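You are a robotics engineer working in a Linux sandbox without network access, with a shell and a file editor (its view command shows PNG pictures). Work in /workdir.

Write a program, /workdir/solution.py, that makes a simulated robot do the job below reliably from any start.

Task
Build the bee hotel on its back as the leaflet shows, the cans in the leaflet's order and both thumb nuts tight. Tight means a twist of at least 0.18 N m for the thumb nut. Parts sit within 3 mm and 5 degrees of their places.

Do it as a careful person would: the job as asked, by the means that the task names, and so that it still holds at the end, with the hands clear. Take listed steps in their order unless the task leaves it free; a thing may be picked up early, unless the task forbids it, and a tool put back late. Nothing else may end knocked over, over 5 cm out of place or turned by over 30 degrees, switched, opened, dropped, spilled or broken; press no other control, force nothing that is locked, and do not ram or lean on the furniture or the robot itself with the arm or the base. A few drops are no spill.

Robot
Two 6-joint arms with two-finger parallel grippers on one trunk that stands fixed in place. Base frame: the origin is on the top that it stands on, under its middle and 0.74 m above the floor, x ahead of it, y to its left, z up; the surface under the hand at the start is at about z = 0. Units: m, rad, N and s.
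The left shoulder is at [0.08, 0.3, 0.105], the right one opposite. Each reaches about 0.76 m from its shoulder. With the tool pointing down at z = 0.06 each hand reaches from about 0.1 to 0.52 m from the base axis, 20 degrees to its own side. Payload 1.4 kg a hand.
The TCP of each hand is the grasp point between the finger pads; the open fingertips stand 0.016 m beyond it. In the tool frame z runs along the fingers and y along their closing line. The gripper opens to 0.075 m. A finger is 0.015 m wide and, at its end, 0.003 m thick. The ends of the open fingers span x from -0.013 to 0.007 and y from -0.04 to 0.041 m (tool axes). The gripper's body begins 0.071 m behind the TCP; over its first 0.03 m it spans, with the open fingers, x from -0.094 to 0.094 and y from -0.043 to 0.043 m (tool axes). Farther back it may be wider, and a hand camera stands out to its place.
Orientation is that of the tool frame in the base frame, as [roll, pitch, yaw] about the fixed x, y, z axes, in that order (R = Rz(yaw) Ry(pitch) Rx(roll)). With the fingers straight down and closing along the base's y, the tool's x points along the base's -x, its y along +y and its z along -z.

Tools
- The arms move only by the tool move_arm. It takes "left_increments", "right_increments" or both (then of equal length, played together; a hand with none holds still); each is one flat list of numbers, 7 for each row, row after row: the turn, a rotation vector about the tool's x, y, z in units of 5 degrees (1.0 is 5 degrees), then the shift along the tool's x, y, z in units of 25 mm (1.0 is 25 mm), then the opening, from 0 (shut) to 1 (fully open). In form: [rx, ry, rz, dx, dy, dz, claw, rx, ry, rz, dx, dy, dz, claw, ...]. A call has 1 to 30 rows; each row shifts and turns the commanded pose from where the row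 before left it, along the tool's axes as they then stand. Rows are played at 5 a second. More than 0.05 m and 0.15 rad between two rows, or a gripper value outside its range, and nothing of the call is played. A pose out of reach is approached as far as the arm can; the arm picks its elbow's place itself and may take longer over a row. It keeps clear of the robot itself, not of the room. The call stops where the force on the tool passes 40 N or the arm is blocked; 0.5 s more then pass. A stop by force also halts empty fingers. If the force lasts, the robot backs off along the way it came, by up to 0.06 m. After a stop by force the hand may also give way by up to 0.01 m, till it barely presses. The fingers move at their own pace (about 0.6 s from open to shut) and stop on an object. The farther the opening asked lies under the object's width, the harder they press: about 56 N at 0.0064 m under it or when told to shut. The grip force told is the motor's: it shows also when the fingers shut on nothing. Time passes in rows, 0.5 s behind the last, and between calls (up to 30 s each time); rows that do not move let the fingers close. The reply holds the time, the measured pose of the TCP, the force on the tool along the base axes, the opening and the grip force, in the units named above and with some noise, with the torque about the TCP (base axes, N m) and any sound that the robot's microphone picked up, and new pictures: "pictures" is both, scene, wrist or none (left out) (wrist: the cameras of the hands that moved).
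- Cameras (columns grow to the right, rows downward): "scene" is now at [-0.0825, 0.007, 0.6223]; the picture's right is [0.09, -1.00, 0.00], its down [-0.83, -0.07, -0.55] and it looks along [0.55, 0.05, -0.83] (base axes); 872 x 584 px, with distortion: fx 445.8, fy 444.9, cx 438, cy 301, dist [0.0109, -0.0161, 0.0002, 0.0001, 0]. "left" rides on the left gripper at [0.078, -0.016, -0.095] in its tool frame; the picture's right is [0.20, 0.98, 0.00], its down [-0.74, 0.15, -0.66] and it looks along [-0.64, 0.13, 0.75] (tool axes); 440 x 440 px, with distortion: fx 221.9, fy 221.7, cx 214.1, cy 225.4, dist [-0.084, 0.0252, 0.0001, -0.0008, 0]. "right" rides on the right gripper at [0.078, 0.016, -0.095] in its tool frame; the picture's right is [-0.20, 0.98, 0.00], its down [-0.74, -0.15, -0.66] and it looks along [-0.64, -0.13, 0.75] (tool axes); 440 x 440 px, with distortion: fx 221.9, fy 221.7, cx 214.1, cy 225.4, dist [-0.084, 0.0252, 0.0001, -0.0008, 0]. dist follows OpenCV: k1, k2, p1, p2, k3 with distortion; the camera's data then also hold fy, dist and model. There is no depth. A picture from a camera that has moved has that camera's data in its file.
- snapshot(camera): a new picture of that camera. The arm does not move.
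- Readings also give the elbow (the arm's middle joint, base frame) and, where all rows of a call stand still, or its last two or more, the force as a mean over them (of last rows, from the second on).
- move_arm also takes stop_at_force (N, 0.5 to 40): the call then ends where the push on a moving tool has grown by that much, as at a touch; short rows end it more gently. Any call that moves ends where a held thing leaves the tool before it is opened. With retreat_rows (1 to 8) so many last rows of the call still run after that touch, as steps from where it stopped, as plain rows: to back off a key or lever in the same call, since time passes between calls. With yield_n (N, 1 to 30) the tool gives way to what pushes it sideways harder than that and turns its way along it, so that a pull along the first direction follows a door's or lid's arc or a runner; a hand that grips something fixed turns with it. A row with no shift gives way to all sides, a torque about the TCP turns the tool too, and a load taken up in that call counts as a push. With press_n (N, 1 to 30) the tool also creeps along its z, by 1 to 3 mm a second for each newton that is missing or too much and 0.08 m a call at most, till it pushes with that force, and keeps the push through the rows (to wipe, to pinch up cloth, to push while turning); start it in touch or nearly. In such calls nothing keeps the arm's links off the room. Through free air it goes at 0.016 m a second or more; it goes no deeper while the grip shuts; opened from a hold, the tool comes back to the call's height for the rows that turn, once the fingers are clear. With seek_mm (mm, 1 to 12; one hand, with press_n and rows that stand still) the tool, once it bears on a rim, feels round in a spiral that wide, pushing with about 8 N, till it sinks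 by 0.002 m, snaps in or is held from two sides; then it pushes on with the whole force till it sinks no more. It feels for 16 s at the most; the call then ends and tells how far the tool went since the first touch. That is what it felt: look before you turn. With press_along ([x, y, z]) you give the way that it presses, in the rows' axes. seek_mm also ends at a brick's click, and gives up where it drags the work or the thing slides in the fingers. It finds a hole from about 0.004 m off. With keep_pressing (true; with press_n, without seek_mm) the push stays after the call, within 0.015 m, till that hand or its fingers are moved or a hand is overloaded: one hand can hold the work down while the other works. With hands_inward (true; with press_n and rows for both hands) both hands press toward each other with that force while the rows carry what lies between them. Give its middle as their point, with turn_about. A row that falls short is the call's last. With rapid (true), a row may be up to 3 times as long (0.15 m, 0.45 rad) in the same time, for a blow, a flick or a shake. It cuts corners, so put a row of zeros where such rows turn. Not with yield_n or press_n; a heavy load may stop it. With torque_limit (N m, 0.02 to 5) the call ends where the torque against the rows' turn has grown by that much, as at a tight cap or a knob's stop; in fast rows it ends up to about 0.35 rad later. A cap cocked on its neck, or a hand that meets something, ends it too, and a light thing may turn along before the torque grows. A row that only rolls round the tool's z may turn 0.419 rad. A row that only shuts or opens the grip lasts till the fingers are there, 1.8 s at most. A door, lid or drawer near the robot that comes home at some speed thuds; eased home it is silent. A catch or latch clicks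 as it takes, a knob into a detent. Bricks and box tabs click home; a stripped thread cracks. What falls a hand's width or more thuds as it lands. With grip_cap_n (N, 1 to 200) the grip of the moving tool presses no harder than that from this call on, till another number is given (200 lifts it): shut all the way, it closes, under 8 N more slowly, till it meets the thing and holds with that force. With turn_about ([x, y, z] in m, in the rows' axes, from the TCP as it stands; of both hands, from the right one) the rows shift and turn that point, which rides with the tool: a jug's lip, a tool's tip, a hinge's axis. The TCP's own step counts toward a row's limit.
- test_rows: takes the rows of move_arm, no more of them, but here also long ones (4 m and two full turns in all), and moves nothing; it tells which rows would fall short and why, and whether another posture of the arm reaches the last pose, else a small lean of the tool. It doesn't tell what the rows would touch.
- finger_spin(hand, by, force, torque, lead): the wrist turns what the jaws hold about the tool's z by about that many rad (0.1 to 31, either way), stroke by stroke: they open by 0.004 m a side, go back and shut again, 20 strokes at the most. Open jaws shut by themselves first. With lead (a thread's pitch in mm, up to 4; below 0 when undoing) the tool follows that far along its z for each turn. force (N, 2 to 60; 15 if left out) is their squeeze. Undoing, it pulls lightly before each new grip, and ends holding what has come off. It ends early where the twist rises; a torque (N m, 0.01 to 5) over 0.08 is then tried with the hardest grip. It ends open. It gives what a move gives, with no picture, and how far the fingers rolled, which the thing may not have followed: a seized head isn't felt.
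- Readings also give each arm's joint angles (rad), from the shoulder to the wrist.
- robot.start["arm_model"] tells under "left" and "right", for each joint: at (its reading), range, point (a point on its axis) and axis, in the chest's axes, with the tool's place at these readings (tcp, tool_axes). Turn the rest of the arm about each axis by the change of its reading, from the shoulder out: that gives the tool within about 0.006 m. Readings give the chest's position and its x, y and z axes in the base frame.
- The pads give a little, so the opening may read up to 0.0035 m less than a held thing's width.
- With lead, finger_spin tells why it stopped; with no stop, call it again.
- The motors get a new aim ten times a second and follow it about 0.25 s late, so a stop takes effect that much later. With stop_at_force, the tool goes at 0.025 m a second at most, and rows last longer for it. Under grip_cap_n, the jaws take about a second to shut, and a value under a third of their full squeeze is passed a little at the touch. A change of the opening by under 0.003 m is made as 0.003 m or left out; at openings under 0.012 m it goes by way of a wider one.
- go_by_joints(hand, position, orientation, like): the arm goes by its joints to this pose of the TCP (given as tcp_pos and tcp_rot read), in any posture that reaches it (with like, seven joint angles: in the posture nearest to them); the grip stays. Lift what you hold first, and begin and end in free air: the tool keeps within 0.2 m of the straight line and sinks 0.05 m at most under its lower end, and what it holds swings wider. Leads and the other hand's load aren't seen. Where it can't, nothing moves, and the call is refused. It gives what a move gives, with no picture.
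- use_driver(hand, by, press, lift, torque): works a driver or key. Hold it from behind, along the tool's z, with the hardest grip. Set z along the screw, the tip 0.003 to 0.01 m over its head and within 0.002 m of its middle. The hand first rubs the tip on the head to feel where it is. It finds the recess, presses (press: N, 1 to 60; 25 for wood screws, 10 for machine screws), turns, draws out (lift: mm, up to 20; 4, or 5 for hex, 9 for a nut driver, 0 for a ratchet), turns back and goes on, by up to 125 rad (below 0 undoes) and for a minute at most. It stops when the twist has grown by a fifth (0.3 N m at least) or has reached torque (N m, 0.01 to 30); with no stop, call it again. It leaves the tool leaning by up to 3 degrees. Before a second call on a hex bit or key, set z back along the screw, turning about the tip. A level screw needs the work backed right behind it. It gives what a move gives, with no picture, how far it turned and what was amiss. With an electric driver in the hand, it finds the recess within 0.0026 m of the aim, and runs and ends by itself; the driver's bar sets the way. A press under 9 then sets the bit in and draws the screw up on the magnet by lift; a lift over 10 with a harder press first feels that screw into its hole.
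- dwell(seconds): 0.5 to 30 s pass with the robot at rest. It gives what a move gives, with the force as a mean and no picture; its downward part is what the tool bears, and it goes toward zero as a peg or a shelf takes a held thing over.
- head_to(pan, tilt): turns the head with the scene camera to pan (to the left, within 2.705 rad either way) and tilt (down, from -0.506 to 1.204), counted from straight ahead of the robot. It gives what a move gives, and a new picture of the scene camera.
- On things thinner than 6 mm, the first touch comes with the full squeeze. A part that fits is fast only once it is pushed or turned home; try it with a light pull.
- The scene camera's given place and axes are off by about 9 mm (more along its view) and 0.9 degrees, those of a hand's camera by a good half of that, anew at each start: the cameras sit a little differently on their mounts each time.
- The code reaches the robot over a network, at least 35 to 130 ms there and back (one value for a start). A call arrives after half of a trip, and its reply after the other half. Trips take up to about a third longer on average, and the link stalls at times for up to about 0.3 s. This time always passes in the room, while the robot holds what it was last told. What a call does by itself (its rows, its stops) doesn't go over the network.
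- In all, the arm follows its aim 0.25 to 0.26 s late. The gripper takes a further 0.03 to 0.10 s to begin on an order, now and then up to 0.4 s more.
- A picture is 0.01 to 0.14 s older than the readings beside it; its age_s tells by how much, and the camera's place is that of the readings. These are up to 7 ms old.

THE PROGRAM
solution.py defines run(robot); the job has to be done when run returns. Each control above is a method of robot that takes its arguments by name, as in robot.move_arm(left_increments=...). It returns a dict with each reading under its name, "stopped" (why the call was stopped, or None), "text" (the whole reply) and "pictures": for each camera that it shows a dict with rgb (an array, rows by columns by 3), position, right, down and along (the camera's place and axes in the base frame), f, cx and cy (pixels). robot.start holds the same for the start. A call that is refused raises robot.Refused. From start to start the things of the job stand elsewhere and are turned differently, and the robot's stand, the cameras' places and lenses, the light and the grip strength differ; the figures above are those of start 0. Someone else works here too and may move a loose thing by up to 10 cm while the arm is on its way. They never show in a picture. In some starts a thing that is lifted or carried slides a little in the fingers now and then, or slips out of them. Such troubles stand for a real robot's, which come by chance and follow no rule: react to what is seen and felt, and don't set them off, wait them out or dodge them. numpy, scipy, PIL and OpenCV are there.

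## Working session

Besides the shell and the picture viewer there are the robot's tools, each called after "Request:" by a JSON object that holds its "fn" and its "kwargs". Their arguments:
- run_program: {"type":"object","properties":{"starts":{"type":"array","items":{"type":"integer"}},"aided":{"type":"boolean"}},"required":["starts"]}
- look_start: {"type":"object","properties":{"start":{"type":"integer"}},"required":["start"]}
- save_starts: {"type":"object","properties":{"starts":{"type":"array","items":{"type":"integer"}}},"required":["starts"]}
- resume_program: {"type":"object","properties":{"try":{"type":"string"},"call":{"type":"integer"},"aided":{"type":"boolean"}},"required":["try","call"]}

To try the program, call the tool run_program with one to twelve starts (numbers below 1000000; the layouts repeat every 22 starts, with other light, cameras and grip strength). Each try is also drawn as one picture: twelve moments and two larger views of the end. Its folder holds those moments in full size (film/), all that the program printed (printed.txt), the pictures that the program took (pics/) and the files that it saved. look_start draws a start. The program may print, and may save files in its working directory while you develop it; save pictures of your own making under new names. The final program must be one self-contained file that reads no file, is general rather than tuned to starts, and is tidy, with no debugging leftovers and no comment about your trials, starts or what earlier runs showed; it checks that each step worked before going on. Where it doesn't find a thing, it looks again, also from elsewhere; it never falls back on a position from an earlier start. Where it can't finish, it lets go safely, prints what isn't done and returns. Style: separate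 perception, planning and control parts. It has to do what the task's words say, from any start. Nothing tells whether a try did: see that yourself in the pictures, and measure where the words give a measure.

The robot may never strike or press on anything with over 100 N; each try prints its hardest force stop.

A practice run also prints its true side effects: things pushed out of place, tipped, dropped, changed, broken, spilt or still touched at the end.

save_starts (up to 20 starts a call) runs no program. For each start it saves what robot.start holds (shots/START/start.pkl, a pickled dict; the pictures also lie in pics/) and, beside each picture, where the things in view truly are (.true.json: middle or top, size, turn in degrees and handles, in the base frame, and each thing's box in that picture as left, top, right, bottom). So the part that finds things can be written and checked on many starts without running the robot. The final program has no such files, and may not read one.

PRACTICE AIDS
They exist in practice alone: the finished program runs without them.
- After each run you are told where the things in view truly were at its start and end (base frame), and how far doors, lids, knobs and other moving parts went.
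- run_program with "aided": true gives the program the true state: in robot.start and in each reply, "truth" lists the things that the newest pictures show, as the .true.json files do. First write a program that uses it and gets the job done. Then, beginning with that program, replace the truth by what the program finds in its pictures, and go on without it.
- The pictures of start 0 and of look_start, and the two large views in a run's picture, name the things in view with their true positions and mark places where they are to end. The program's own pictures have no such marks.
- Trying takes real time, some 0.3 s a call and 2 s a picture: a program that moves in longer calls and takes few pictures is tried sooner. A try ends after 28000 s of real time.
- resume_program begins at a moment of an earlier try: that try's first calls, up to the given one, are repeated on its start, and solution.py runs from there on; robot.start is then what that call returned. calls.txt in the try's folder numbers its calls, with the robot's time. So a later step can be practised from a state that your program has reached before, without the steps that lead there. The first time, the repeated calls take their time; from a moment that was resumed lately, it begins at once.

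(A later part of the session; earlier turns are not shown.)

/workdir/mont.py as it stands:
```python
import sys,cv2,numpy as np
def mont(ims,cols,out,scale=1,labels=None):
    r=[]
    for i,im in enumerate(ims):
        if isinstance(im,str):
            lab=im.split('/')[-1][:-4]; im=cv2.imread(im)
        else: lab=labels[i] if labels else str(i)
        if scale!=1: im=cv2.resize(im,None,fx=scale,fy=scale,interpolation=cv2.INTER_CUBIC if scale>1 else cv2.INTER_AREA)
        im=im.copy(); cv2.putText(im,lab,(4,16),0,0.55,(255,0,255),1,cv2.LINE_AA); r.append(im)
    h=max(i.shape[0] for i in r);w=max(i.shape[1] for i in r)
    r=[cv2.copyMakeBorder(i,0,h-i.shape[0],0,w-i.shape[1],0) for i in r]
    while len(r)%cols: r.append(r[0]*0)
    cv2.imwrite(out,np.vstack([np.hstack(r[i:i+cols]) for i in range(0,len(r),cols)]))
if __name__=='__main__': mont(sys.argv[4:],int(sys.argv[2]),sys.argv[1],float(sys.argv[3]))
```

```bash
cd /workdir && for s in 0 1 2 7 15; do echo == $s; python3 lg.py 047_start$s -s | sed 's/divider/dv/g; s/trace \([0-9]\) \([a-z]* [0-9./]* ([^)]*)\).*/trace \2/; s/SETBACK/!/g; s/adopt[^)]*) merit/adopt/g; s/STOP([^)]*)[^)]*)/STOP/' | cut -c1-190 | grep -v "^survey"; done
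```

```text
== 0
24 dv left 0.99 ! dropped on purpose dv (443.7 328.7 144.1 y0.3 l10.5) ! the dv has slipped out trace dv 0.71/0.53 (432.3 349.4 6.1 y-4.9 l6.9)
52 dv left 4.40 ! the dv has moved 
60 dv left 0.35 D0.9 TT trace side 0.80/0.36 (437.7 469.8 13.7 y-111.5 l42.4)
122 dv on its side left 17.76 D-0.7 T 
147 dv on its end right 10.90 ! the fingers have missed the dv on its end adopt 0.65 trace side 0.74/0.73 (120.5 -42.4 -0.8 y55.4 l0.9)
188 dv on its side right 6.49 D-1.0 T 
219 dv on its end right 12.22 D-1.1 T 
246 dv right 2.16 D0.1 TT
== 1
24 dv left 1.21 ! dropped on purpose dv (410.2 39.0 83.1 y1.5 l1.4) ! the dv has slipped out trace side 0.73/0.59 (455.6 123.2 50.9 y-103.5 l24.3)
58 dv on its side left 2.94 cramped ! the fingers have missed the dv on its side adopt 0.27 trace side 0.51/0.43 (472.9 110.5 48.0 y-110.9 l43.2)
150 dv on its side right 16.68 D-3.0 T[-0.0 0.0 -0.5 -0.8 6.4 -0.0] 
181 dv on its end left 10.84 D4.8 T[-0.0 -0.0 0.1 -1.6 -4.1 -0.2] 
213 dv right 1.18 STOP ! the dv has slipped out adopt 0.38 trace dv 0.75/0.69 (209.9 -104.6 -1.5 y-150.0 l0.7)
253 dv left 1.19 ! the dv does not go in with this grip D4.2 T 
283 dv right 1.35 B-2.7/-0.6 B-28.2/-27.9 B-11.0/-2.6 B-9.7/6.8 B-9.7/6.9 B-10.8/7.6 B-9.5/7.0 ! the dv does not go in D-0.2 T 
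390 dv left 1.69 B-9.2/-6.2 B7.0/9.4 B-21.2/-20.9 B-8.5/-3.4 B-5.9/8.2 B-11.4/-0.0 B-7.8/7.6 ! the dv does not go in D0.1 T 
490 dv right 1.07 D-0.3 TT 
521 dv left 6.17 STOP ! the dv has slipped out adopt 0.45 trace dv 0.70/0.75 (230.4 178.8 -1.0 y60.8 l0.9)
557 dv left 5.95 B-2.2/-0.6 B-28.9/-28.8 B-24.5/11.5 B-28.1/12.1 B-36.9/4.5 STOP adopt 0.34 ! the frame has moved ! the left arm does not get there that way OOR ! the left arm does not get t
651 dv right 5.76 B-4.9/-3.2 D-0.2 TT
== 2
24 dv left 0.55 ! dropped on purpose dv (493.6 324.6 136.2 y-1.7 l12.4) ! the dv has slipped out trace side 0.84/0.63 (515.9 322.5 18.4 y-112.3 l11.4)
53 dv on its side left 6.96 ! there is no room round the dv on its side 
58 dv on its side left 5.70 cramped ! the fingers have missed the dv on its side adopt 0.20 trace dv 0.54/0.51 (532.1 322.0 -3.0 y175.6 l37.9)
83 dv left 1.36 D0.2 TT trace side 0.56/0.53 (519.2 286.1 19.5 y-91.9 l10.3)
131 dv on its side left 8.38 cramped ! there is no room round the dv on its side trace side 0.74/0.82 (523.6 168.9 -0.2 y-91.2 l0.5)
257 dv left 18.45 cramped ! the fingers have missed the dv adopt 0.17 trace end 0.39/0.32 (515.8 178.8 13.7 y-94.6 l45.2)
356 dv on its side left 6.32 cramped ! the fingers have missed the dv on its side adopt 0.10 trace dv 0.19/0.25 (428.8 335.3 4.6 y-0.5 l5.5)
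393 dv on its side left 9.34 cramped ! the fingers have missed the dv on its side adopt 0.07 trace side 0.58/0.51 (512.3 209.4 11.8 y-89.4 l3.3)
422 dv on its side left 12.89 ! the fingers have missed the dv on its side adopt 0.13 trace side 0.38/0.26 (499.1 230.1 38.6 y-107.0 l27.2)
485 dv on its end left 28.69 ! the dv on its end has moved adopt 0.04 trace end 0.55/0.44 (-73.0 589.4 -0.9 y-89.8 l0.6)
504 dv on its end left 25.44 relay ! the dv on its end has moved adopt 0.07 trace dv 0.23/0.32 (482.1 331.8 8.3 y-7.2 l4.3)
548 dv left 8.09 adopt 0.06 ! the dv has moved 
556 dv right 15.25 relay adopt 0.10 ! the dv has moved 
566 dv left 9.78 adopt 0.11 ! the dv has moved 
575 dv left 24.66 adopt 0.10 ! the dv has moved 
581 dv right 10.38 relay adopt 0.11 ! the dv has moved 
591 dv right 17.35 cramped OOR adopt 0.10 ! the dv has moved 
600 dv left 16.62 adopt 0.06 ! the dv has moved 
607 dv left 19.13 adopt 0.14 ! the dv has moved 
616 dv right 27.45 cramped OOR ! the right arm does not get there that way 
621 dv left 28.36 cramped adopt 0.07 ! the dv has moved 
632 dv left 27.39 adopt 0.24 ! the dv has moved 
637 dv left 27.71 adopt 0.04 ! the dv has moved ! stuck the work does not get on
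== 7
33 dv left 0.30 ! dropped on purpose dv (387.6 387.9 120.7 y115.7 l5.6) ! the dv has slipped out trace dv 0.53/0.39 (413.2 367.7 45.7 y165.9 l44.8)
74 dv on its side left 6.41 cramped D0.1 T 
100 dv on its side right 3.90 D-0.9 T 
125 dv on its end right 9.80 D0.6 T[-0.0 0.0 -0.2 -2.7 -2.8 -0.0] 
152 dv left 0.71 B-1.1/0.0 B-1.2/-0.7 D-0.7 TT 
204 dv left 0.32 D2.4 TT
== 15
37 dv left 1.05 ! dropped on purpose dv (501.9 466.9 121.9 y1.7 l11.4) ! the dv has slipped out adopt 0.21 trace side 0.67/0.82 (517.8 467.3 18.1 y79.0 l25.6)
159 dv on its side left 4.58 cramped ! stuck there is no place to put the dv on its side down STOP
```

```bash
cd /workdir/runs/047_start1 && awk '$1>=283 && $1<=345' log.txt | grep  "divider\|enter\|blocked\|held\|place\|frame" | grep -v "see scene frame" | cut -c1-150 | head -70; ls ov | awk -F_ '$1>=283 && $1<=345' | tr '\n' ' '
```

```text
 283  615.5    see scene divider 0.51 s0 n15 [-0.00 -0.00 0.00 | -0.0 -0.1 -0.0]
 283  615.5    see scene divider 0.55 s1 n99 [0.02 0.02 0.08 | 0.1 -0.0 -0.1]
 283  615.5    see scene divider 0.62 s0 n99 [-0.01 0.01 0.67 | 0.3 -0.7 -0.0] loose 1
 283  615.5 plan divider right 1.35 direct
 289  634.5    see right frame 0.73 s1 n204 [0.07 -0.07 0.01 | 0.2 0.1 0.6]
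 289  634.5    see right divider 0.40 s1 n56 [-0.02 -0.01 0.06 | -0.2 -0.0 -0.0]
 289  634.5    see right divider 0.63 s3 n81 [0.01 0.02 0.10 | 0.0 0.4 -0.0]
 289  634.5 pick divider right [True] (209.3 -104.8 -0.0 y-150.6 l0.0) pitch 6.00
 291  635.5    see right frame 0.71 s2 n185 [0.08 -0.02 0.07 | -0.2 0.0 0.0]
 291  635.5    see right divider 0.44 s1 n52 [-0.01 -0.01 0.06 | -0.2 -0.0 -0.0]
 291  635.5    see right divider 0.61 s1 n80 [0.00 0.01 0.02 | 0.1 0.2 -0.0]
 291  635.5    see right divider 0.61 s0 n78 [-0.05 0.03 0.05 | 0.2 0.4 0.0] loose 1
 291  635.5    see right divider 0.61 s0 n78 [-0.07 0.06 0.05 | 0.2 0.3 0.0] loose 3
 291  635.5 pick divider right [True] (209.4 -104.9 -0.1 y-150.6 l0.0) pitch 6.00
 296  639.9    see right frame 0.69 s3 n217 [-0.09 0.06 -0.00 | -0.2 -0.6 -1.1]
 296  639.9    see right divider 0.59 s0 n50 [0.24 0.11 -0.03 | 0.1 0.4 -0.1]
 296  639.9 held [True] (-0.1 17.4 49.6 y90.0 l173.9)
 296  639.9 place divider (329.8 1.4 9.4 y-1.2 l0.0) clear 46.00
 298  643.9    see right frame 0.84 s4 n410 [0.17 0.14 0.07 | -0.2 1.1 -0.3]
 298  643.9    see right divider 0.67 s3 n99 [0.00 0.01 0.16 | -0.3 -0.3 -0.1]
 298  643.9    see right divider 0.64 s0 n50 [-0.25 0.08 0.05 | 0.0 -0.2 0.1]
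 300  645.1    see right frame 0.84 s1 n404 [-0.02 0.03 -0.02 | -0.2 0.1 0.3]
 300  645.1    see right divider 0.66 s3 n99 [-0.03 0.00 0.08 | -0.3 -0.3 -0.1]
 300  645.1    see right divider 0.66 s0 n50 [-0.19 0.03 -0.01 | -0.0 -0.1 0.1]
 304  647.8    see right frame 0.84 s5 n398 [-0.11 0.11 -0.05 | -0.1 -0.1 -0.8]
 304  647.8    see right divider 0.65 s2 n99 [-0.02 0.00 0.07 | -0.1 -0.3 -0.2]
 304  647.8    see right divider 0.66 s0 n50 [-0.09 0.00 -0.01 | 0.0 -0.0 0.0]
 309  651.3    see right frame 0.84 s2 n386 [0.03 0.06 -0.08 | -0.0 -0.1 0.3]
 309  651.3    see right divider 0.65 s1 n99 [0.01 0.00 0.07 | -0.2 -0.2 0.0]
 309  651.3    see right divider 0.65 s0 n48 [-0.01 0.01 -0.00 | -0.0 -0.0 0.1]
 309  651.3   enter 1.17 5.27
 310  652.4   enter 1.53 9.37
 310  652.4   blocked -2.71 -0.63
 312  653.5    see scene divider 0.57 s1 n99 [-0.00 -0.02 0.01 | -0.1 0.0 -0.1]
 312  653.5    see scene divider 0.61 s0 n99 [-0.00 -0.00 0.30 | -0.5 0.1 -0.0] loose 1
 312  653.5    see scene divider 0.69 s2 n62 [0.75 0.06 0.03 | -0.3 0.5 0.7]
 313  653.5    see right frame 0.83 s3 n405 [0.06 0.05 -0.04 | 0.2 0.4 -0.3]
 313  653.5    see right divider 0.65 s1 n99 [0.00 0.01 0.06 | -0.1 -0.2 -0.1]
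 313  653.5    see right divider 0.68 s1 n50 [-0.24 -0.01 0.00 | 0.1 0.0 0.0]
 316  655.8    see right frame 0.85 s3 n378 [-0.09 -0.03 -0.05 | 0.4 -0.3 0.3]
 316  655.8    see right divider 0.64 s2 n99 [-0.02 0.01 0.06 | -0.2 -0.2 -0.1]
 316  655.8    see right divider 0.62 s0 n48 [-0.15 -0.02 -0.01 | 0.0 -0.1 0.1]
 316  655.8   enter 1.22 4.85
 317  656.9   enter 0.87 3.22
 318  657.7   enter 2.87 4.90
 319  658.6   enter 1.66 6.27
 320  659.4   enter 2.20 14.09
 320  659.4   blocked -28.19 -27.91
 322  660.8    see scene divider 0.56 s1 n99 [-0.00 -0.02 0.01 | -0.1 0.0 -0.1]
 322  660.8    see scene divider 0.59 s0 n99 [-0.00 -0.00 0.26 | -0.4 0.2 -0.0] loose 1
 322  660.8    see scene divider 0.20 s1 n62 [0.41 -0.05 -0.02 | 0.1 0.8 -0.2]
 322  660.8    see scene divider 0.26 s1 n64 [1.64 -0.01 -0.02 | -0.0 2.2 -1.2] loose 1
 322  660.8    see scene divider 0.87 s3 n54 [-14.30 0.17 -0.00 | -0.5 -9.9 5.3] loose 3
 323  660.8    see right frame 0.82 s3 n413 [0.09 0.10 -0.05 | -0.3 0.7 -0.3]
 323  660.8    see right divider 0.66 s1 n99 [-0.00 0.00 0.05 | -0.2 -0.1 0.0]
 323  660.8    see right divider 0.80 s2 n35 [0.01 0.25 0.05 | -0.2 -0.3 -0.3]
 327  664.1    see right frame 0.85 s3 n392 [-0.03 0.03 0.07 | 0.1 -0.0 0.6]
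 327  664.1    see right divider 0.72 s1 n61 [-0.00 -0.00 0.03 | -0.2 -0.1 0.1]
 327  664.1    see right divider 0.80 s0 n35 [0.10 0.09 0.01 | -0.1 -0.0 -0.2]
 332  667.6    see right frame 0.85 s4 n392 [-0.03 0.07 -0.15 | 0.0 0.2 -0.3]
 332  667.6    see right divider 0.71 s0 n74 [-0.01 -0.00 0.03 | -0.1 -0.1 -0.1]
 332  667.6    see right divider 0.80 s0 n35 [-0.05 0.05 -0.00 | -0.0 -0.1 -0.1]
 332  667.6   enter 15.53 3.41
 333  668.7   enter 14.01 7.42
 333  668.7   blocked -11.03 -2.58
 335  669.7    see scene divider 0.59 s0 n99 [-0.00 -0.01 0.01 | -0.1 0.0 -0.1]
 335  669.7    see scene divider 0.61 s0 n99 [-0.00 -0.00 0.23 | -0.4 0.2 -0.0] loose 1
 335  669.7    see scene divider 0.81 s1 n49 [-0.39 0.01 -0.05 | -0.1 0.3 -0.1]
 336  669.7    see right frame 0.84 s2 n399 [-0.05 0.05 -0.05 | -0.1 -0.0 0.0]
 336  669.7    see right divider 0.69 s2 n93 [0.01 0.01 0.08 | -0.3 -0.2 0.0]
283_scene.jpg 289_right.jpg 291_right.jpg 296_right.jpg 298_right.jpg 300_right.jpg 304_right.jpg 309_right.jpg 312_scene.jpg 313_right.jpg 316_right.jpg 322_scene.jpg 323_right.jpg 327_right.jpg 332_right.jpg 335_scene.jpg 336_right.jpg 340_right.jpg 345_scene.jpg 
```

```bash
cd /workdir/runs/047_start1/ov && python3 ../../../mont.py /workdir/tmp/m.png 3 0.8 316_right.jpg 323_right.jpg 332_right.jpg; cd ..; awk '$1>=316 && $1<=334' log.txt | grep  "mv\|settle" | cut -c1-200;  awk '$1>=390 && $1<=440' log.txt | grep  "enter\|blocked\|held\|loose" | cut -c1-130
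```

```text
 317  656.9      mv r d [-0.05  0.44  1.7  -1.5   0.29 -0.18] err [-0.03  0.5   0.1  -0.3  -0.04 -0.08] bias [ 0.   -0.06  0.01  0.11 -0.01  0.01] F [0.7, 0.2, 3.3]
 318  657.7      mv r d [-0.01  0.5   2.39 -2.59 -0.21 -0.03] err [-0.1   0.44  0.44 -1.06 -0.17 -0.09] bias [ 0.   -0.06  0.01  0.11 -0.01  0.01] F [1.0, -0.2, 3.4]
 319  658.6      mv r d [ 0.04  0.54  2.78 -3.5  -0.19 -0.01] err [ 0.17  0.46  0.72 -1.15  0.    0.04] bias [ 0.   -0.06  0.01  0.11 -0.01  0.01] F [0.8, -1.6, 5.1]
 320  659.4      mv r d [ 0.2   0.67  2.91 -3.54 -0.07  0.08] err [-0.06  1.09  1.69 -2.39 -0.42 -0.27] bias [ 0.   -0.06  0.01  0.11 -0.01  0.01] F [1.3, 1.3, 11.4]
 321  660.8      mv r d [-0.2   0.27 -8.52  8.43  0.01 -0.15] err [ 0.15  0.29 -0.79  0.4  -0.02  0.11] bias [ 0.   -0.06  0.01  0.11 -0.01  0.01] F [-1.9, -1.3, -1.1]
 324  662.5      mv r d [  3.78  15.15 -21.38  18.14   8.15   3.28] err [-0.21  0.04  0.01  5.66 -0.14 -0.12] bias [-0.02 -0.05  0.01  0.7  -0.02  0.  ] F [-1.6, -2.4, -1.2]
 324  662.5     settle 27.47 -3.66
 325  663.3      mv r d [-0.53 -0.    0.03  5.66 -0.1  -0.16] err [ 0.05 -0.02  0.26  5.35  0.25  0.12] bias [-0.01 -0.05  0.03  0.7   0.    0.01] F [1.1, 2.0, -0.1]
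 325  663.3     settle 26.71 -2.81
 326  664.1      mv r d [ 0.14 -0.07  0.3   5.35  0.22  0.2 ] err [-0.1  -0.11  0.23  5.3   0.04  0.08] bias [-0.02 -0.06  0.05  0.7   0.01  0.02] F [-0.2, -0.2, 0.0]
 326  664.1     settle 26.36 -3.11
 328  665.1      mv r d [-0.03 -0.24  0.17  5.4  -0.13 -0.15] err [-0.01  0.17 -0.44  5.54 -0.03  0.05] bias [-0.02 -0.04 -0.04  0.7   0.    0.02] F [2.0, 3.0, 0.2]
 328  665.1     settle 24.45 -4.00
 329  666.0      mv r d [-0.03  0.28 -0.5   5.53 -0.13  0.14] err [ 0.08  0.34 -0.17  5.66  0.04 -0.14] bias [-0.01 -0.   -0.05  0.7   0.01  0.01] F [-1.9, -2.5, -0.7]
 329  666.0     settle 26.01 -2.67
 330  666.8      mv r d [-0.03  0.34 -0.17  5.66  0.1  -0.22] err [-0.04 -0.42  0.56  5.66 -0.06 -0.11] bias [-0.01 -0.07  0.12  0.7   0.   -0.  ] F [1.3, 1.3, 0.9]
 330  666.8     settle 28.57 -4.42
 331  667.6      mv r d [ 0.01 -1.02  3.31  3.46  0.1  -0.1 ] err [ 0.04  0.25 -0.1   3.31  0.05  0.06] bias [-0.01 -0.07  0.12  0.7   0.   -0.  ] F [0.1, 1.3, 0.7]
 333  668.7      mv r d [-0.01  0.24  1.41  1.98 -0.02  0.21] err [-0.03  0.6   0.48  2.56  0.15 -0.09] bias [-0.01 -0.07  0.12  0.7   0.   -0.  ] F [0.8, 0.8, 5.2]
 334  669.7      mv r d [ 0.32 -3.82  1.8  -0.98  0.5   0.16] err [-0.08  0.16 -0.3  -0.36  0.06  0.06] bias [-0.01 -0.07  0.12  0.7   0.   -0.  ] F [2.8, 3.0, 1.2]
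 390  711.9    see scene frame 0.71 s1 n74 [0.00 -0.00 -1.69 | -0.3 2.5 -0.0] loose 1
 390  711.9    see scene cork 0.62 s0 n60 [0.00 0.00 -0.00 | -0.1 -0.1 -0.0] loose 1
 396  732.3    see left divider 0.62 s0 n77 [-0.03 -0.01 0.11 | -0.1 1.7 0.0] loose 1
 396  732.3    see left divider 0.62 s0 n77 [-0.11 0.00 0.13 | -0.1 1.6 0.1] loose 3
 398  733.5    see left divider 0.61 s0 n76 [0.10 -0.03 0.06 | -0.0 1.8 -0.2] loose 1
 398  733.5    see left divider 0.61 s0 n76 [0.07 -0.03 0.06 | -0.0 1.8 -0.1] loose 3
 403  737.8 held [True] (-0.1 -19.1 48.8 y-90.0 l174.2)
 405  741.7    see left divider 0.43 s0 n49 [-0.31 -0.11 0.01 | 0.2 -0.0 -0.2] loose 1
 405  741.7    see left divider 0.77 s6 n53 [0.63 0.29 -0.22 | -0.5 -8.3 -1.9] loose 3
 410  744.7    see left divider 0.63 s1 n51 [-0.35 -0.04 -0.02 | -0.1 -0.9 -1.2] loose 1
 410  744.7   enter 1.24 1.48
 411  745.9   enter 0.93 5.42
 412  746.7   enter 0.79 13.82
 412  746.7   blocked -9.22 -6.18
 414  747.7    see scene divider 0.60 s0 n99 [-0.00 -0.00 0.23 | -0.3 0.2 -0.0] loose 1
 414  747.7    see scene divider 0.33 s0 n65 [-1.60 0.03 -0.00 | -0.0 -1.3 0.8] loose 1
 414  747.7    see scene divider 0.73 s10 n47 [-0.13 0.04 -0.07 | -0.2 10.0 12.6] loose 3
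 416  749.2   blocked 7.04 9.44
 418  750.0    see scene divider 0.61 s0 n99 [-0.00 -0.00 0.22 | -0.3 0.3 -0.0] loose 1
 419  750.0    see left divider 0.43 s4 n49 [0.75 0.06 0.10 | 0.3 -0.6 -2.4] loose 1
 419  750.0    see left divider 0.62 s4 n48 [-1.31 0.03 -0.06 | -0.0 -5.2 -10.6] loose 3
 424  754.0    see left divider 0.62 s1 n48 [-0.57 -0.09 -0.05 | -0.1 -1.4 -1.9] loose 1
 424  754.0   enter 1.68 0.64
 425  755.1   enter 1.47 5.18
 426  756.0   enter 0.91 8.95
 427  756.8   enter 3.07 10.12
 427  756.8   blocked -21.19 -20.88
 429  758.0    see scene divider 0.61 s0 n99 [-0.00 -0.00 0.18 | -0.4 0.3 -0.0] loose 1
 429  758.0    see scene divider 0.32 s2 n66 [-2.21 -0.01 0.05 | -0.1 -3.6 -0.2] loose 1
 429  758.0    see scene divider 0.80 s3 n53 [9.67 0.18 0.12 | -0.4 11.4 7.5] loose 3
 439  764.8   enter 9.92 4.82
 440  765.8   enter 8.00 6.57
 440  765.8   blocked -8.52 -3.43
```

View /workdir/tmp/m.png

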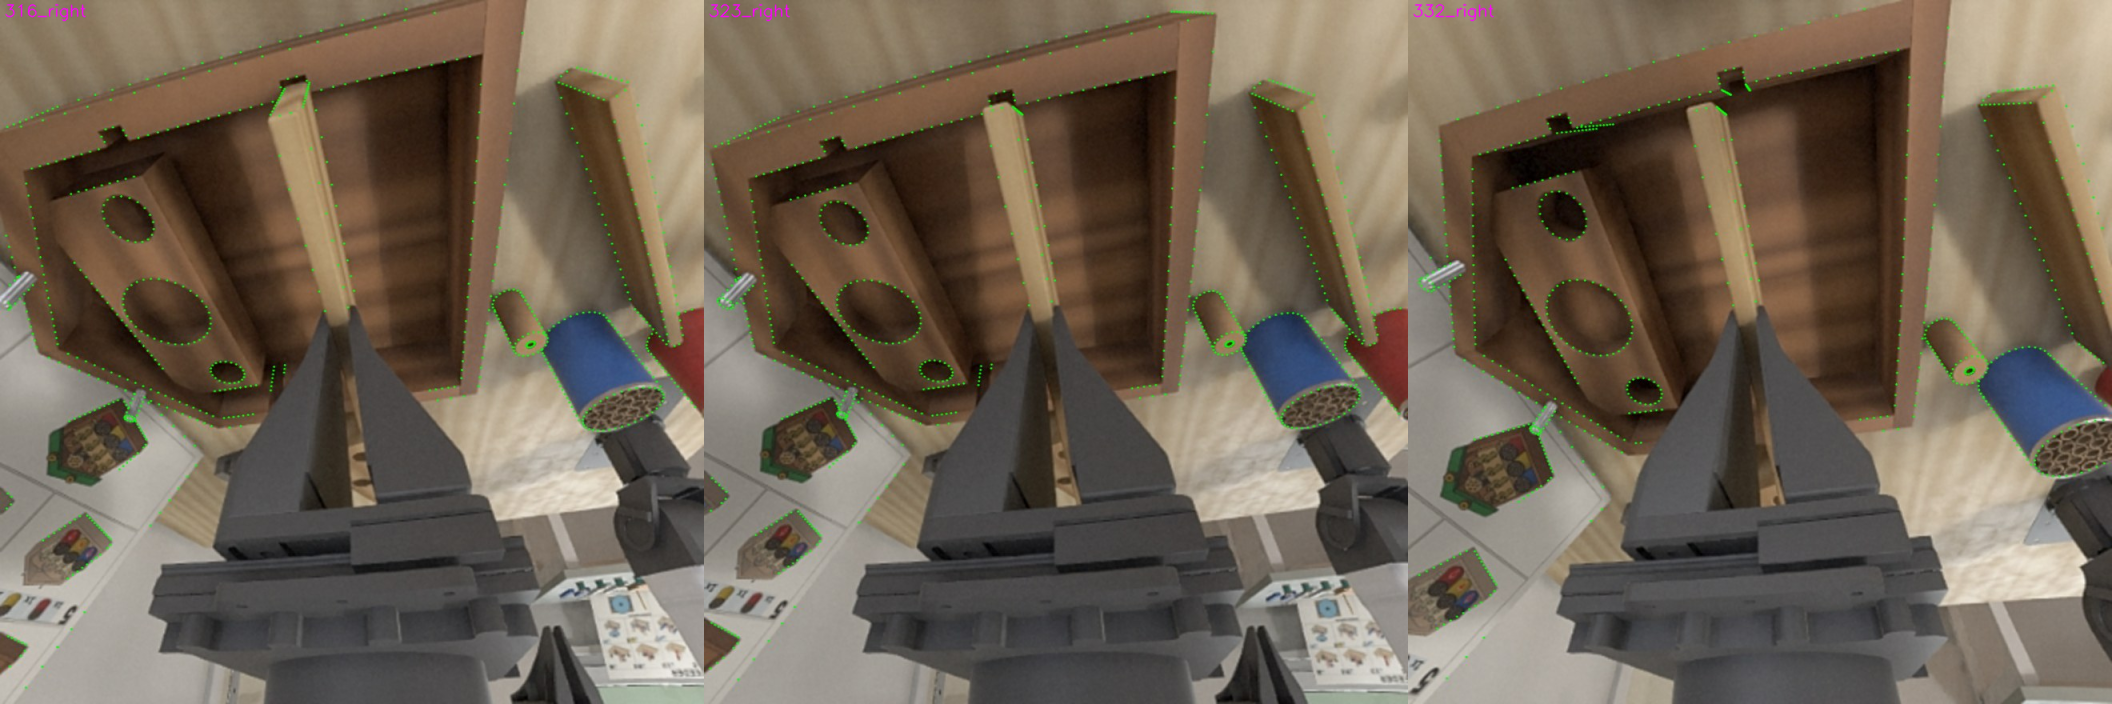

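```bash
cd /workdir && cat src/i_control.py
```

```text
# ======================================================================================
# Control: moving the soft arms to where they are truly wanted
# ======================================================================================

class Link:
    """Passes calls to the robot, and their replies to the world."""

    def __init__(self, robot, world):
        self.robot, self.world = robot, world

    def call(self, name, **arguments):
        reply = getattr(self.robot, name)(**arguments)
        note("call", name, arguments, reply)  #dev
        return reply, self.world.take(reply)

    def picture(self, camera):
        view = self.call("snapshot", camera=camera)[1][camera]
        if not self.world.is_at_rest(view):
            self.call("dwell", seconds=1.0)
            view = self.call("snapshot", camera=camera)[1][camera]
        return view

    def turn_head(self, pan, tilt):
        self.call("head_to", pan=pan, tilt=tilt)
        return self.picture("scene")


class Arm:
    """One arm. Its joints stick within a band round their command, so each command leads by that band."""

    FRICTION = np.array([0.31, 0.32, 0.66, 0.38, 0.44, 0.31]) * DEG
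    RUBBING = np.array([0, 0.06, 0, 0, 0, 0]) * DEG                 # more friction per N m
    GIVE = np.array([0.2, 0.17, 0.23, 0.21, 0.24, 0.13]) * DEG      # steps this small need only part of the lead
    DROOP = np.array([0, 0.07, 0.14, 0.04, 0, 0]) * DEG
    SOFTNESS = np.array([0, 0.5, 0.5, 2, 2, 0]) * DEG               # per N m of a load

    def __init__(self, link, hand, start):
        self.link, self.hand, self.tool = link, hand, link.world.tools[hand]
        self.command, self.opening = read_pose(start, hand), FULL_OPENING
        self.bias, self.touching, self.barred = np.zeros(6), False, False

    def commands_for(self, path):
        """The joint commands that bring the arm through true joint postures, and the readings to expect."""
        tool, readings = self.tool, path - self.tool.error(path)
        steps, lag = np.diff(np.vstack([tool.reading, readings]), axis=0), tool.lag
        for reading, step in zip(readings, steps):
            lag = np.clip(lag - 2 * step, -tool.BACKLASH, tool.BACKLASH)
            reading += tool.lag - lag
        steps = np.diff(np.vstack([tool.reading, readings]), axis=0)
        lead = (self.FRICTION + self.RUBBING * np.abs(tool.torques(path))) * np.tanh(steps / self.GIVE)
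        commands = readings + lead + self.bias - self.DROOP - self.SOFTNESS * tool.torques(path, 0.0)
        return np.clip(commands, tool.linkage.low + 0.003, tool.linkage.high - 0.003), readings

    def learn(self, wanted):
        """Shifts later commands by some of what the last one fell short."""
        short = wanted - self.tool.reading
        gain = np.interp(np.abs(short), (0.3 * DEG, 0.8 * DEG), (0.08, 0.5))
        self.bias = np.clip(0.95 * self.bias + gain * short, -0.7 * DEG, 0.7 * DEG)

    def send(self, poses, **options):
        """Plays rows through commanded poses of the tool; gives the last reply."""
        rows = []
        for pose in poses:
            parts = math.ceil(max(1e-9, *np.linalg.norm(twist_between(self.command, pose).reshape(2, 3), axis=1) / (0.14, 45)))
            for left in range(parts, 0, -1):
                step = twist_between(self.command, pose) / left
                rows.append([*(step[:3] / (5 * DEG)), *(step[3:] / 25), self.opening / FULL_OPENING])
                self.command = twisted(self.command, step)
        for first in range(0, len(rows), 30):
            flat = [float(value) for row in rows[first:first + 30] for value in row]
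            reply = self.link.call("move_arm", **{f"{self.hand}_increments": flat}, **options)[0]
            self.barred = any("out of reach" in key for key in reply)
            if reply["stopped"] or self.barred:
                self.command = read_pose(reply, self.hand)
                break
        return reply

    def follow(self, path):
        """Goes through true joint postures, one a row."""
        commands, readings = self.commands_for(np.array(path))
        start = self.tool.reading  #dev
        reply = self.send(self.tool.linkage.forward(commands))
        note("follow", self, readings[-1] - start, readings[-1] - self.tool.reading)  #dev
        return reply

    def travel(self, postures):
        """Moves the joints from posture to posture, easing in and out of each."""
        path, here = [], self.tool.joints()
        for posture in postures:
            length = np.abs((posture - here) * (420, 350, 300, 220, 220, 200)).max()
            if length > 0.01:
                shares = np.linspace(0, 1, 2 + int(length / 32 + math.sqrt(length / 30)))[1:]
                path += [here + (posture - here) * (0.5 * share + 0.5 * share ** 2 * (3 - 2 * share)) for share in shares]
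            here = posture
        return self.follow(path or [here])

    def line(self, goal, step=8.0):
        """Moves the tool along a straight line to a true pose."""
        here = self.tool.pose()
        twist = twist_between(here, goal)
        count = math.ceil(max(np.linalg.norm(twist[3:]) / step, np.linalg.norm(twist[:3]) / 0.08, 1e-9))
        poses = np.array([twisted(here, twist * (index + 1) / count) for index in range(count)])
        return self.follow(self.tool.joints_for(poses)[0])

    def nudge(self, goal, free=True):
        """A short step to a true pose. It goes by the joints, which is the most exact way."""
        (command,), (reading,) = self.commands_for(self.tool.joints_for(goal[None])[0])
        pose = self.tool.linkage.forward(command)
        start = self.tool.reading  #dev
        try:
            reply = self.link.call("go_by_joints", hand=self.hand, position=(pose[:3, 3] / 1000).tolist(),
                                   orientation=Rotation.from_matrix(pose[:3, :3]).as_euler("xyz").tolist(),
                                   like=np.insert(command, 2, 0).tolist())[0]
            self.command, self.barred = read_pose(reply, self.hand) if reply["stopped"] else pose, False
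        except self.link.robot.Refused as refusal:
            note("refused", str(refusal))  #dev
            reply = self.send([pose])
        short = self.tool.pose()[2, 3] - goal[2, 3]
        self.touching = reply[f"{self.hand}_contact_force"][2] + 9.81 * self.tool.load() > 4 and short > 0.8
        if free and not (self.touching or self.barred or reply["stopped"]):
            self.learn(reading)
        note("follow", self, reading - start, reading - self.tool.reading)  #dev
        return reply

    def miss(self, goal, points):
        """How far the worst of some points of the tool lies sideways from where it should be, and how far above."""
        offsets = apply(self.tool.pose(), points) - apply(goal, points)
        return np.linalg.norm(offsets[:, :2], axis=1).max(), offsets[:, 2].mean()

    def settle(self, goal, points, tolerance, tries=4):
        """Nudges until the points lie within tolerance sideways or the tool touches; gives whether that came about."""
        for _ in range(tries):
            self.nudge(goal)
            sideways, upward = self.miss(goal, points)
            note("settle", self, sideways, upward)  #dev
            if self.touching or (sideways < tolerance and abs(upward) < 1.2 + tolerance):
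                return True
            if self.barred:
                break
        return False

    def set_fingers(self, opening, **options):
        self.opening = opening
        return self.send([self.command] * 2, **options)
```

```bash
cd /workdir/runs/047_start2 && awk '$1>=131 && $1<=360' log.txt | grep  "plan \|SETBACK\|trace\|adopt\|rake\|width\|pick \|see .* divider on" | cut -c1-200 | head -60; ls ov | awk -F_ '$1>=131 && $1<=260' | tr '\n' ' '
```

```text
 131  262.5    see scene divider on its side 0.62 s4 n77 [-2.64 -1.59 -3.11 | 2.1 -1.5 -5.1]
 131  262.5 plan divider on its side left 8.38 cramped
 134  272.2    see left divider on its side 0.47 s18 n58 [-0.87 1.28 2.88 | -5.3 11.3 -7.0]
 134  272.2    see left divider on its side 0.47 s6 n58 [-1.65 0.30 2.92 | -4.7 11.2 -5.6] loose 1
 134  272.2    see left divider on its side 0.62 s4 n58 [12.35 1.61 2.90 | -5.3 13.5 -11.0] loose 3
 134  272.2 pick divider on its side left [True] (526.5 288.2 5.3 y-92.1 l13.8) pitch 13.00
 134  272.2 SETBACK there is no room round the divider on its side
 136  274.1    see scene divider on its side 0.45 s0 n48 [0.01 -0.04 -0.04 | 0.1 0.0 0.0]
 136  274.1    see scene divider on its side 0.54 s3 n50 [0.50 0.43 -1.74 | -3.3 -3.4 -5.0] loose 1
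 136  274.1 rake left (523.4 380.7 20.5 y-105.0 l168.0) [  -0.   -120.22    0.  ] -10.29
 139  283.8    see left divider on its side 0.28 s1 n25 [0.01 -0.05 -0.04 | 0.2 -0.2 -0.2]
 145  295.9    see left divider on its side 0.09 s0 n56 [-0.09 -0.03 -0.01 | 0.1 -0.0 0.1]
 147  300.0    see left divider on its side 0.08 s0 n51 [-0.03 0.00 -0.01 | 0.0 -0.0 0.0]
 149  305.0   trace 3 side 0.74/0.82 (523.6 168.9 -0.2 y-91.2 l0.5) end 0.57/0.41 (543.7 143.9 5.9 y81.4 l47.3) side 0.32/0.41 (513.3 220.1 34.2 y-95.8 l37.2)
 149  305.0 SETBACK the divider on its side had to be drawn out first
 151  313.1    see scene divider on its side 0.79 s0 n36 [-0.00 -0.01 1.06 | -0.1 1.3 -0.0]
 151  313.1 rake left (519.9 166.0 20.2 y-75.0 l156.0) [ 0.   34.52  0.  ] -3.38
 154  326.0    see left divider on its side 0.88 s2 n23 [-0.01 -0.01 -1.27 | 0.0 -1.9 0.0]
 162  341.7    see left divider on its side 0.25 s0 n54 [0.00 -0.00 0.04 | 0.0 -0.0 0.0]
 164  346.0    see left divider on its side 0.22 s0 n49 [0.00 -0.00 0.05 | -0.0 0.1 0.0]
 168  359.3    see right divider on its side 0.20 s0 n22 [-0.01 -0.00 0.07 | 0.0 -0.2 -0.1]
 170  364.3    see right divider on its side 0.25 s0 n51 [0.01 0.00 -0.03 | -0.2 -0.1 0.1]
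 172  371.3   trace 4 side 0.72/0.75 (523.2 176.3 -0.1 y-91.4 l0.7) side 0.61/0.51 (511.7 174.2 29.3 y-91.7 l19.5) side 0.58/0.41 (507.5 178.9 31.9 y-94.2 l17.0)
 172  371.3 SETBACK the divider on its side had to be drawn out first
 174  380.9    see scene divider on its side 0.73 s0 n34 [-0.00 -0.01 -0.15 | 0.1 0.4 -0.0]
 174  380.9 rake left (520.3 271.6 18.5 y-90.0 l180.0) [  -0.   -119.99    0.  ] -4.16
 177  394.1    see left divider on its side 0.86 s1 n21 [-0.02 0.01 0.14 | 0.3 -0.6 -0.1]
 185  409.4    see left divider on its side 0.20 s1 n58 [0.01 0.00 0.30 | -0.1 0.4 0.1]
 187  413.6    see left divider on its side 0.17 s1 n50 [0.01 -0.01 0.18 | 0.1 0.3 0.1]
 191  426.9    see right divider on its side 0.16 s0 n23 [-0.00 0.00 -0.02 | 0.0 0.0 0.0]
 193  431.8    see right divider on its side 0.16 s2 n54 [0.02 -0.01 0.28 | 0.1 0.5 0.1]
 195  438.9   trace 5 side 0.37/0.33 (482.8 147.3 36.8 y-111.3 l38.0) divider 0.42/0.31 (503.7 137.6 -0.6 y-1.3 l26.3) side 0.52/0.28 (525.2 189.7 -1.6 y-92.0 l1.3)
 195  438.9 SETBACK the divider on its side had to be drawn out first
 201  456.0   adopt divider on its side (524.1 128.5 0.0 y88.3 l0.0) merit 0.35
 203  459.1    see scene divider on its side 0.79 s0 n51 [0.00 0.00 0.04 | 0.1 0.1 -0.1]
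 205  464.8    see left divider on its side 0.59 s0 n56 [0.00 0.00 0.03 | 0.1 0.2 -0.1]
 207  468.0    see left divider on its side 0.68 s1 n32 [-0.00 0.01 -0.00 | -0.3 0.1 -0.0]
 211  481.7    see right divider on its side 0.80 s0 n44 [0.01 0.01 0.00 | -0.2 -0.1 -0.1]
 213  484.6    see right divider on its side 0.64 s0 n65 [0.00 0.01 -0.10 | 0.0 0.1 -0.1]
 215  491.4   trace 5 side 0.64/0.77 (522.6 128.9 -0.0 y-91.6 l0.3) side 0.53/0.72 (524.8 129.0 -0.8 y88.2 l0.6) side 0.34/0.38 (495.8 219.8 30.7 y-123.7 l45.6)
 215  491.4 rake left (519.2 119.8 19.5 y-90.0 l180.0) [ 0.   34.58  0.  ] -1.06
 218  515.7    see left divider on its side 0.79 s0 n41 [0.00 -0.01 0.07 | 0.4 0.8 0.0]
 224  529.1    see left divider on its side 0.23 s0 n53 [-0.01 0.00 0.04 | 0.0 -0.2 -0.1]
 226  532.3    see left divider on its side 0.30 s1 n36 [-0.01 0.01 0.04 | 0.1 -0.2 -0.1]
 230  546.0    see right divider on its side 0.18 s0 n42 [-0.02 0.01 -0.01 | 0.1 -0.1 -0.1]
 232  548.9    see right divider on its side 0.40 s2 n53 [-0.04 0.02 -0.05 | 0.3 -0.2 -0.3]
 234  555.7   trace 5 side 0.68/0.79 (523.2 133.8 -0.6 y-91.5 l0.2) side 0.68/0.79 (523.2 133.8 -0.6 y-91.5 l0.2) end 0.44/0.35 (539.5 143.9 8.1 y-94.8 l49.8)
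 234  555.7 SETBACK the divider on its side had to be drawn out first
 236  567.2    see scene divider on its side 0.84 s0 n54 [-0.00 -0.01 -0.06 | 0.0 -0.3 -0.0]
 236  567.2 rake left (519.6 102.4 21.2 y90.0 l156.0) [ 0.   63.31  0.  ] -1.01
 239  581.4    see left divider on its side 0.78 s0 n29 [0.01 0.01 0.22 | -0.1 0.1 0.0]
 245  590.4    see left divider on its side 0.17 s0 n54 [-0.01 -0.00 0.01 | 0.0 -0.1 -0.1]
 247  593.7    see left divider on its side 0.16 s0 n37 [-0.01 0.00 0.01 | 0.0 -0.1 -0.0]
 251  607.6    see right divider on its side 0.08 s0 n42 [-0.01 0.00 -0.00 | 0.0 -0.0 -0.0]
 253  610.5    see right divider on its side 0.07 s0 n55 [-0.00 0.00 0.00 | -0.0 -0.0 -0.0]
 255  617.3   trace 5 divider 0.58/0.48 (542.0 168.3 -0.7 y178.0 l39.7) divider 0.42/0.38 (479.1 158.7 30.8 y-2.3 l37.2) side 0.48/0.29 (522.6 132.3 -1.8 y-91.8 l1.8)
 255  617.3 SETBACK the divider had to be drawn out first
 257  628.3 plan divider left 18.45 cramped
 261  639.3 pick divider left [True] (534.2 173.2 11.4 y178.2 l39.0) pitch 27.11
 263  640.6 pick divider left [True] (535.2 174.0 12.7 y178.2 l39.4) pitch 27.11
131_scene.jpg 134_left.jpg 136_scene.jpg 139_left.jpg 145_left.jpg 147_left.jpg 149_t0left.jpg 149_t1left.jpg 149_t2scene.jpg 151_scene.jpg 154_left.jpg 162_left.jpg 164_left.jpg 168_right.jpg 170_right.jpg 172_t0left.jpg 172_t1left.jpg 172_t2right.jpg 172_t3scene.jpg 174_scene.jpg 177_left.jpg 185_left.jpg 187_left.jpg 191_right.jpg 193_right.jpg 195_t0left.jpg 195_t1left.jpg 195_t2right.jpg 195_t3right.jpg 195_t4scene.jpg 197_scene.jpg 199_scene.jpg 201_scene.jpg 203_scene.jpg 205_left.jpg 207_left.jpg 211_right.jpg 213_right.jpg 215_t0left.jpg 215_t1left.jpg 215_t2right.jpg 215_t3right.jpg 215_t4scene.jpg 218_left.jpg 224_left.jpg 226_left.jpg 230_right.jpg 232_right.jpg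 234_t0left.jpg 234_t1left.jpg 234_t2right.jpg 234_t3right.jpg 234_t4scene.jpg 236_scene.jpg 239_left.jpg 245_left.jpg 247_left.jpg 251_right.jpg 253_right.jpg 255_t0left.jpg 255_t1left.jpg 255_t2right.jpg 255_t3right.jpg 255_t4scene.jpg 257_scene.jpg 
```

```bash
cd /workdir && for r in runs/0[34][0-9]_start*; do [ -f $r/log.txt ] || continue; grep -q "on purpose" $r/log.txt && continue; grep -q "^ *[0-9]* *[0-9.]* survey" $r/log.txt || continue; k=$(grep "SETBACK.*slipped" $r/log.txt | sed 's/.*SETBACK the //; s/ has slipped out//' | tr '\n' ','); e=$(grep -c "is built" $r/printed.txt); echo "$(basename $r) $e $k"; done | awk '{n++; ok+=$2; if (NF>2) print; else if ($2==0) print $0, "(no slip)"} END{print n, ok}'; grep -l "tr/" an*.py
```

```text
031_start13 0  (no slip)
031_start15 0  (no slip)
034_start12 0 thumb nut,
034_start16 1 thumb nut,
034_start17 1 yellow can,yellow can on its side,
034_start21 0 log,
034_start4 1 block,log,
045_start27 0 divider,
046_start46 1 yellow can,log,
046_start47 1 roof,
26 21
```

```bash
cd /workdir && ls runs | sed 's/_start.*//' | uniq -c | tail -22 | tr '\n' ' '; echo; for r in runs/0*_start*; do [ -f $r/printed.txt ] || continue; k=$(grep "slipped" $r/printed.txt | sed 's/.*: the //; s/ has slipped out.//' | tr '\n' ','); [ -n "$k" ] && echo "$(basename $r) $(grep -c 'is built' $r/printed.txt) $k"; done; grep -ln "\.pkl" an*.py | tr '\n' ' '; df -h . | tail -1
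```

```text
      1 025      12 026       1 027       1 028      12 029       2 030       2 031       4 032       4 033       8 034       1 035       1 036       1 037       1 038       1 039       1 040       1 041       1 042       1 044       8 045       8 046       6 047 
024_start11 1 roof,
026_start12 0 block,block,cane,cane,
026_start4 1 log,thumb nut,
029_start16 0 blue can,
029_start17 1 roof,
029_start21 0 yellow can,
030_start14 1 yellow can,
032_start1 0 blue can,yellow can,red can,log,
032_start13 0 blue can,yellow can,red can,cork,log,
032_start15 0 blue can,yellow can,red can,cork,log,
032_start2 0 blue can,yellow can,red can,cork,log,
034_start12 0 thumb nut,
034_start16 1 thumb nut,
034_start17 1 yellow can,yellow can on its side,
034_start21 0 log,
034_start4 1 block,log,
045_start27 0 divider,
046_start46 1 yellow can,log,
046_start47 1 roof,
an1.py an11.py an12.py an13.py an16.py an17.py an20.py an21.py an22.py an23.py an25.py an26.py an28.py an29.py an3.py an30.py an31.py an32.py an33.py an34.py an35.py an36.py an4.py an40.py an41.py an44.py an5.py an6.py an7.py an8.py an9.py /dev/vda        252G   14G   68G  17% /
```

```bash
cd /workdir && for r in runs/02[4-9]_start* runs/03*_start* runs/04*_start*; do [ -f $r/log.txt ] || continue; python3 lg.py $(basename $r) -s 2>/dev/null | grep "^[0-9]* \(divider\|roof\|block\) \(left\|right\)" | sed "s/^/$(basename $r) /"; done > tmp/div.txt; for k in divider block roof; do grep " $k \(left\|right\)" tmp/div.txt | awk -v k=$k '{n=gsub(/ B-?[0-9]/,"&"); h[n]++} END{printf "%s blocked counts:", k; for(i=0;i<15;i++) if(h[i]) printf " %d:%d", i, h[i]; print ""}'; done; grep "B-[1-4][0-9]\." tmp/div.txt | grep -v "^047_start1 " | cut -c1-170; grep -n "tr/\|'tr'" *.py | head -3
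```

```text
divider blocked counts: 0:124 1:15 2:4 3:3 5:2 6:1 7:4 9:1
block blocked counts: 0:56 1:2 2:1
roof blocked counts: 0:60 1:6 2:2 4:1
026_start12 24 divider left 0.83 B-39.0/-38.4 B-39.4/-38.3 D2.9 TT 
026_start14 15 divider left 1.58 B-31.9/-28.7 B-1.4/-0.1 B-1.8/-1.6 B-1.8/-1.4 B-1.9/-1.5 D0.0 TT 
026_start15 85 divider left 0.75 B-0.2/0.2 B-0.5/0.7 B-0.5/-0.2 B-23.4/-22.5 B-22.7/-22.6 B-23.1/-22.9 B-22.9/-22.8 B-23.2/-22.5 B-20.2/-19.7 B-20.5/-20.0 SETBACK the div
026_start16 56 divider left 0.39 B-27.1/-26.4 B-27.9/-27.2 B-27.9/-26.1 B-35.3/-34.1 B-14.9/-13.8 B-38.6/-38.0 B-32.4/-32.3 B-20.4/-19.7 B-18.5/-18.0 D5.6 TT[0.2 1.2 -0.1
026_start17 61 divider left 0.36 B-31.4/-30.7 B-25.3/-22.4 B-12.8/-10.9 B-13.0/-10.5 B-9.9/-9.3 B-10.0/-9.6 B-20.8/-18.3 B-3.1/-3.0 B-28.2/-26.2 B-14.4/-8.5 SETBACK the d
034_start17 65 divider left 1.42 B-28.0/-27.3 B-8.2/-2.0 B-7.4/-2.5 B-7.6/-1.1 B-8.8/-2.6 B-9.3/-2.2 B-9.9/-1.0 SETBACK the divider does not go in D1.8 TT 
034_start33 24 divider left 0.79 B-19.2/-17.0 B-21.4/-19.9 B-23.4/-20.4 D2.4 TT 
045_start27 55 divider left 0.85 B0.6/0.7 B-27.6/-26.9 B-0.9/0.9 B-1.3/0.8 B-0.2/-0.1 B-4.3/-1.6 B-0.8/0.6 SETBACK the divider does not go in D2.6 TT 
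devrun.py:39:        os.makedirs('tr',exist_ok=True); save((L.world,[(s.view.camera,{'rgb':s.view.rgb,**{k:v for k,v in s.view.__dict__.items() if k in('size','focal','centre','lens','read_pose','table_tint')}},s.to_camera,s.blockers) for s in a[0]]),'tr/%d.pkl'%L.calls)
```

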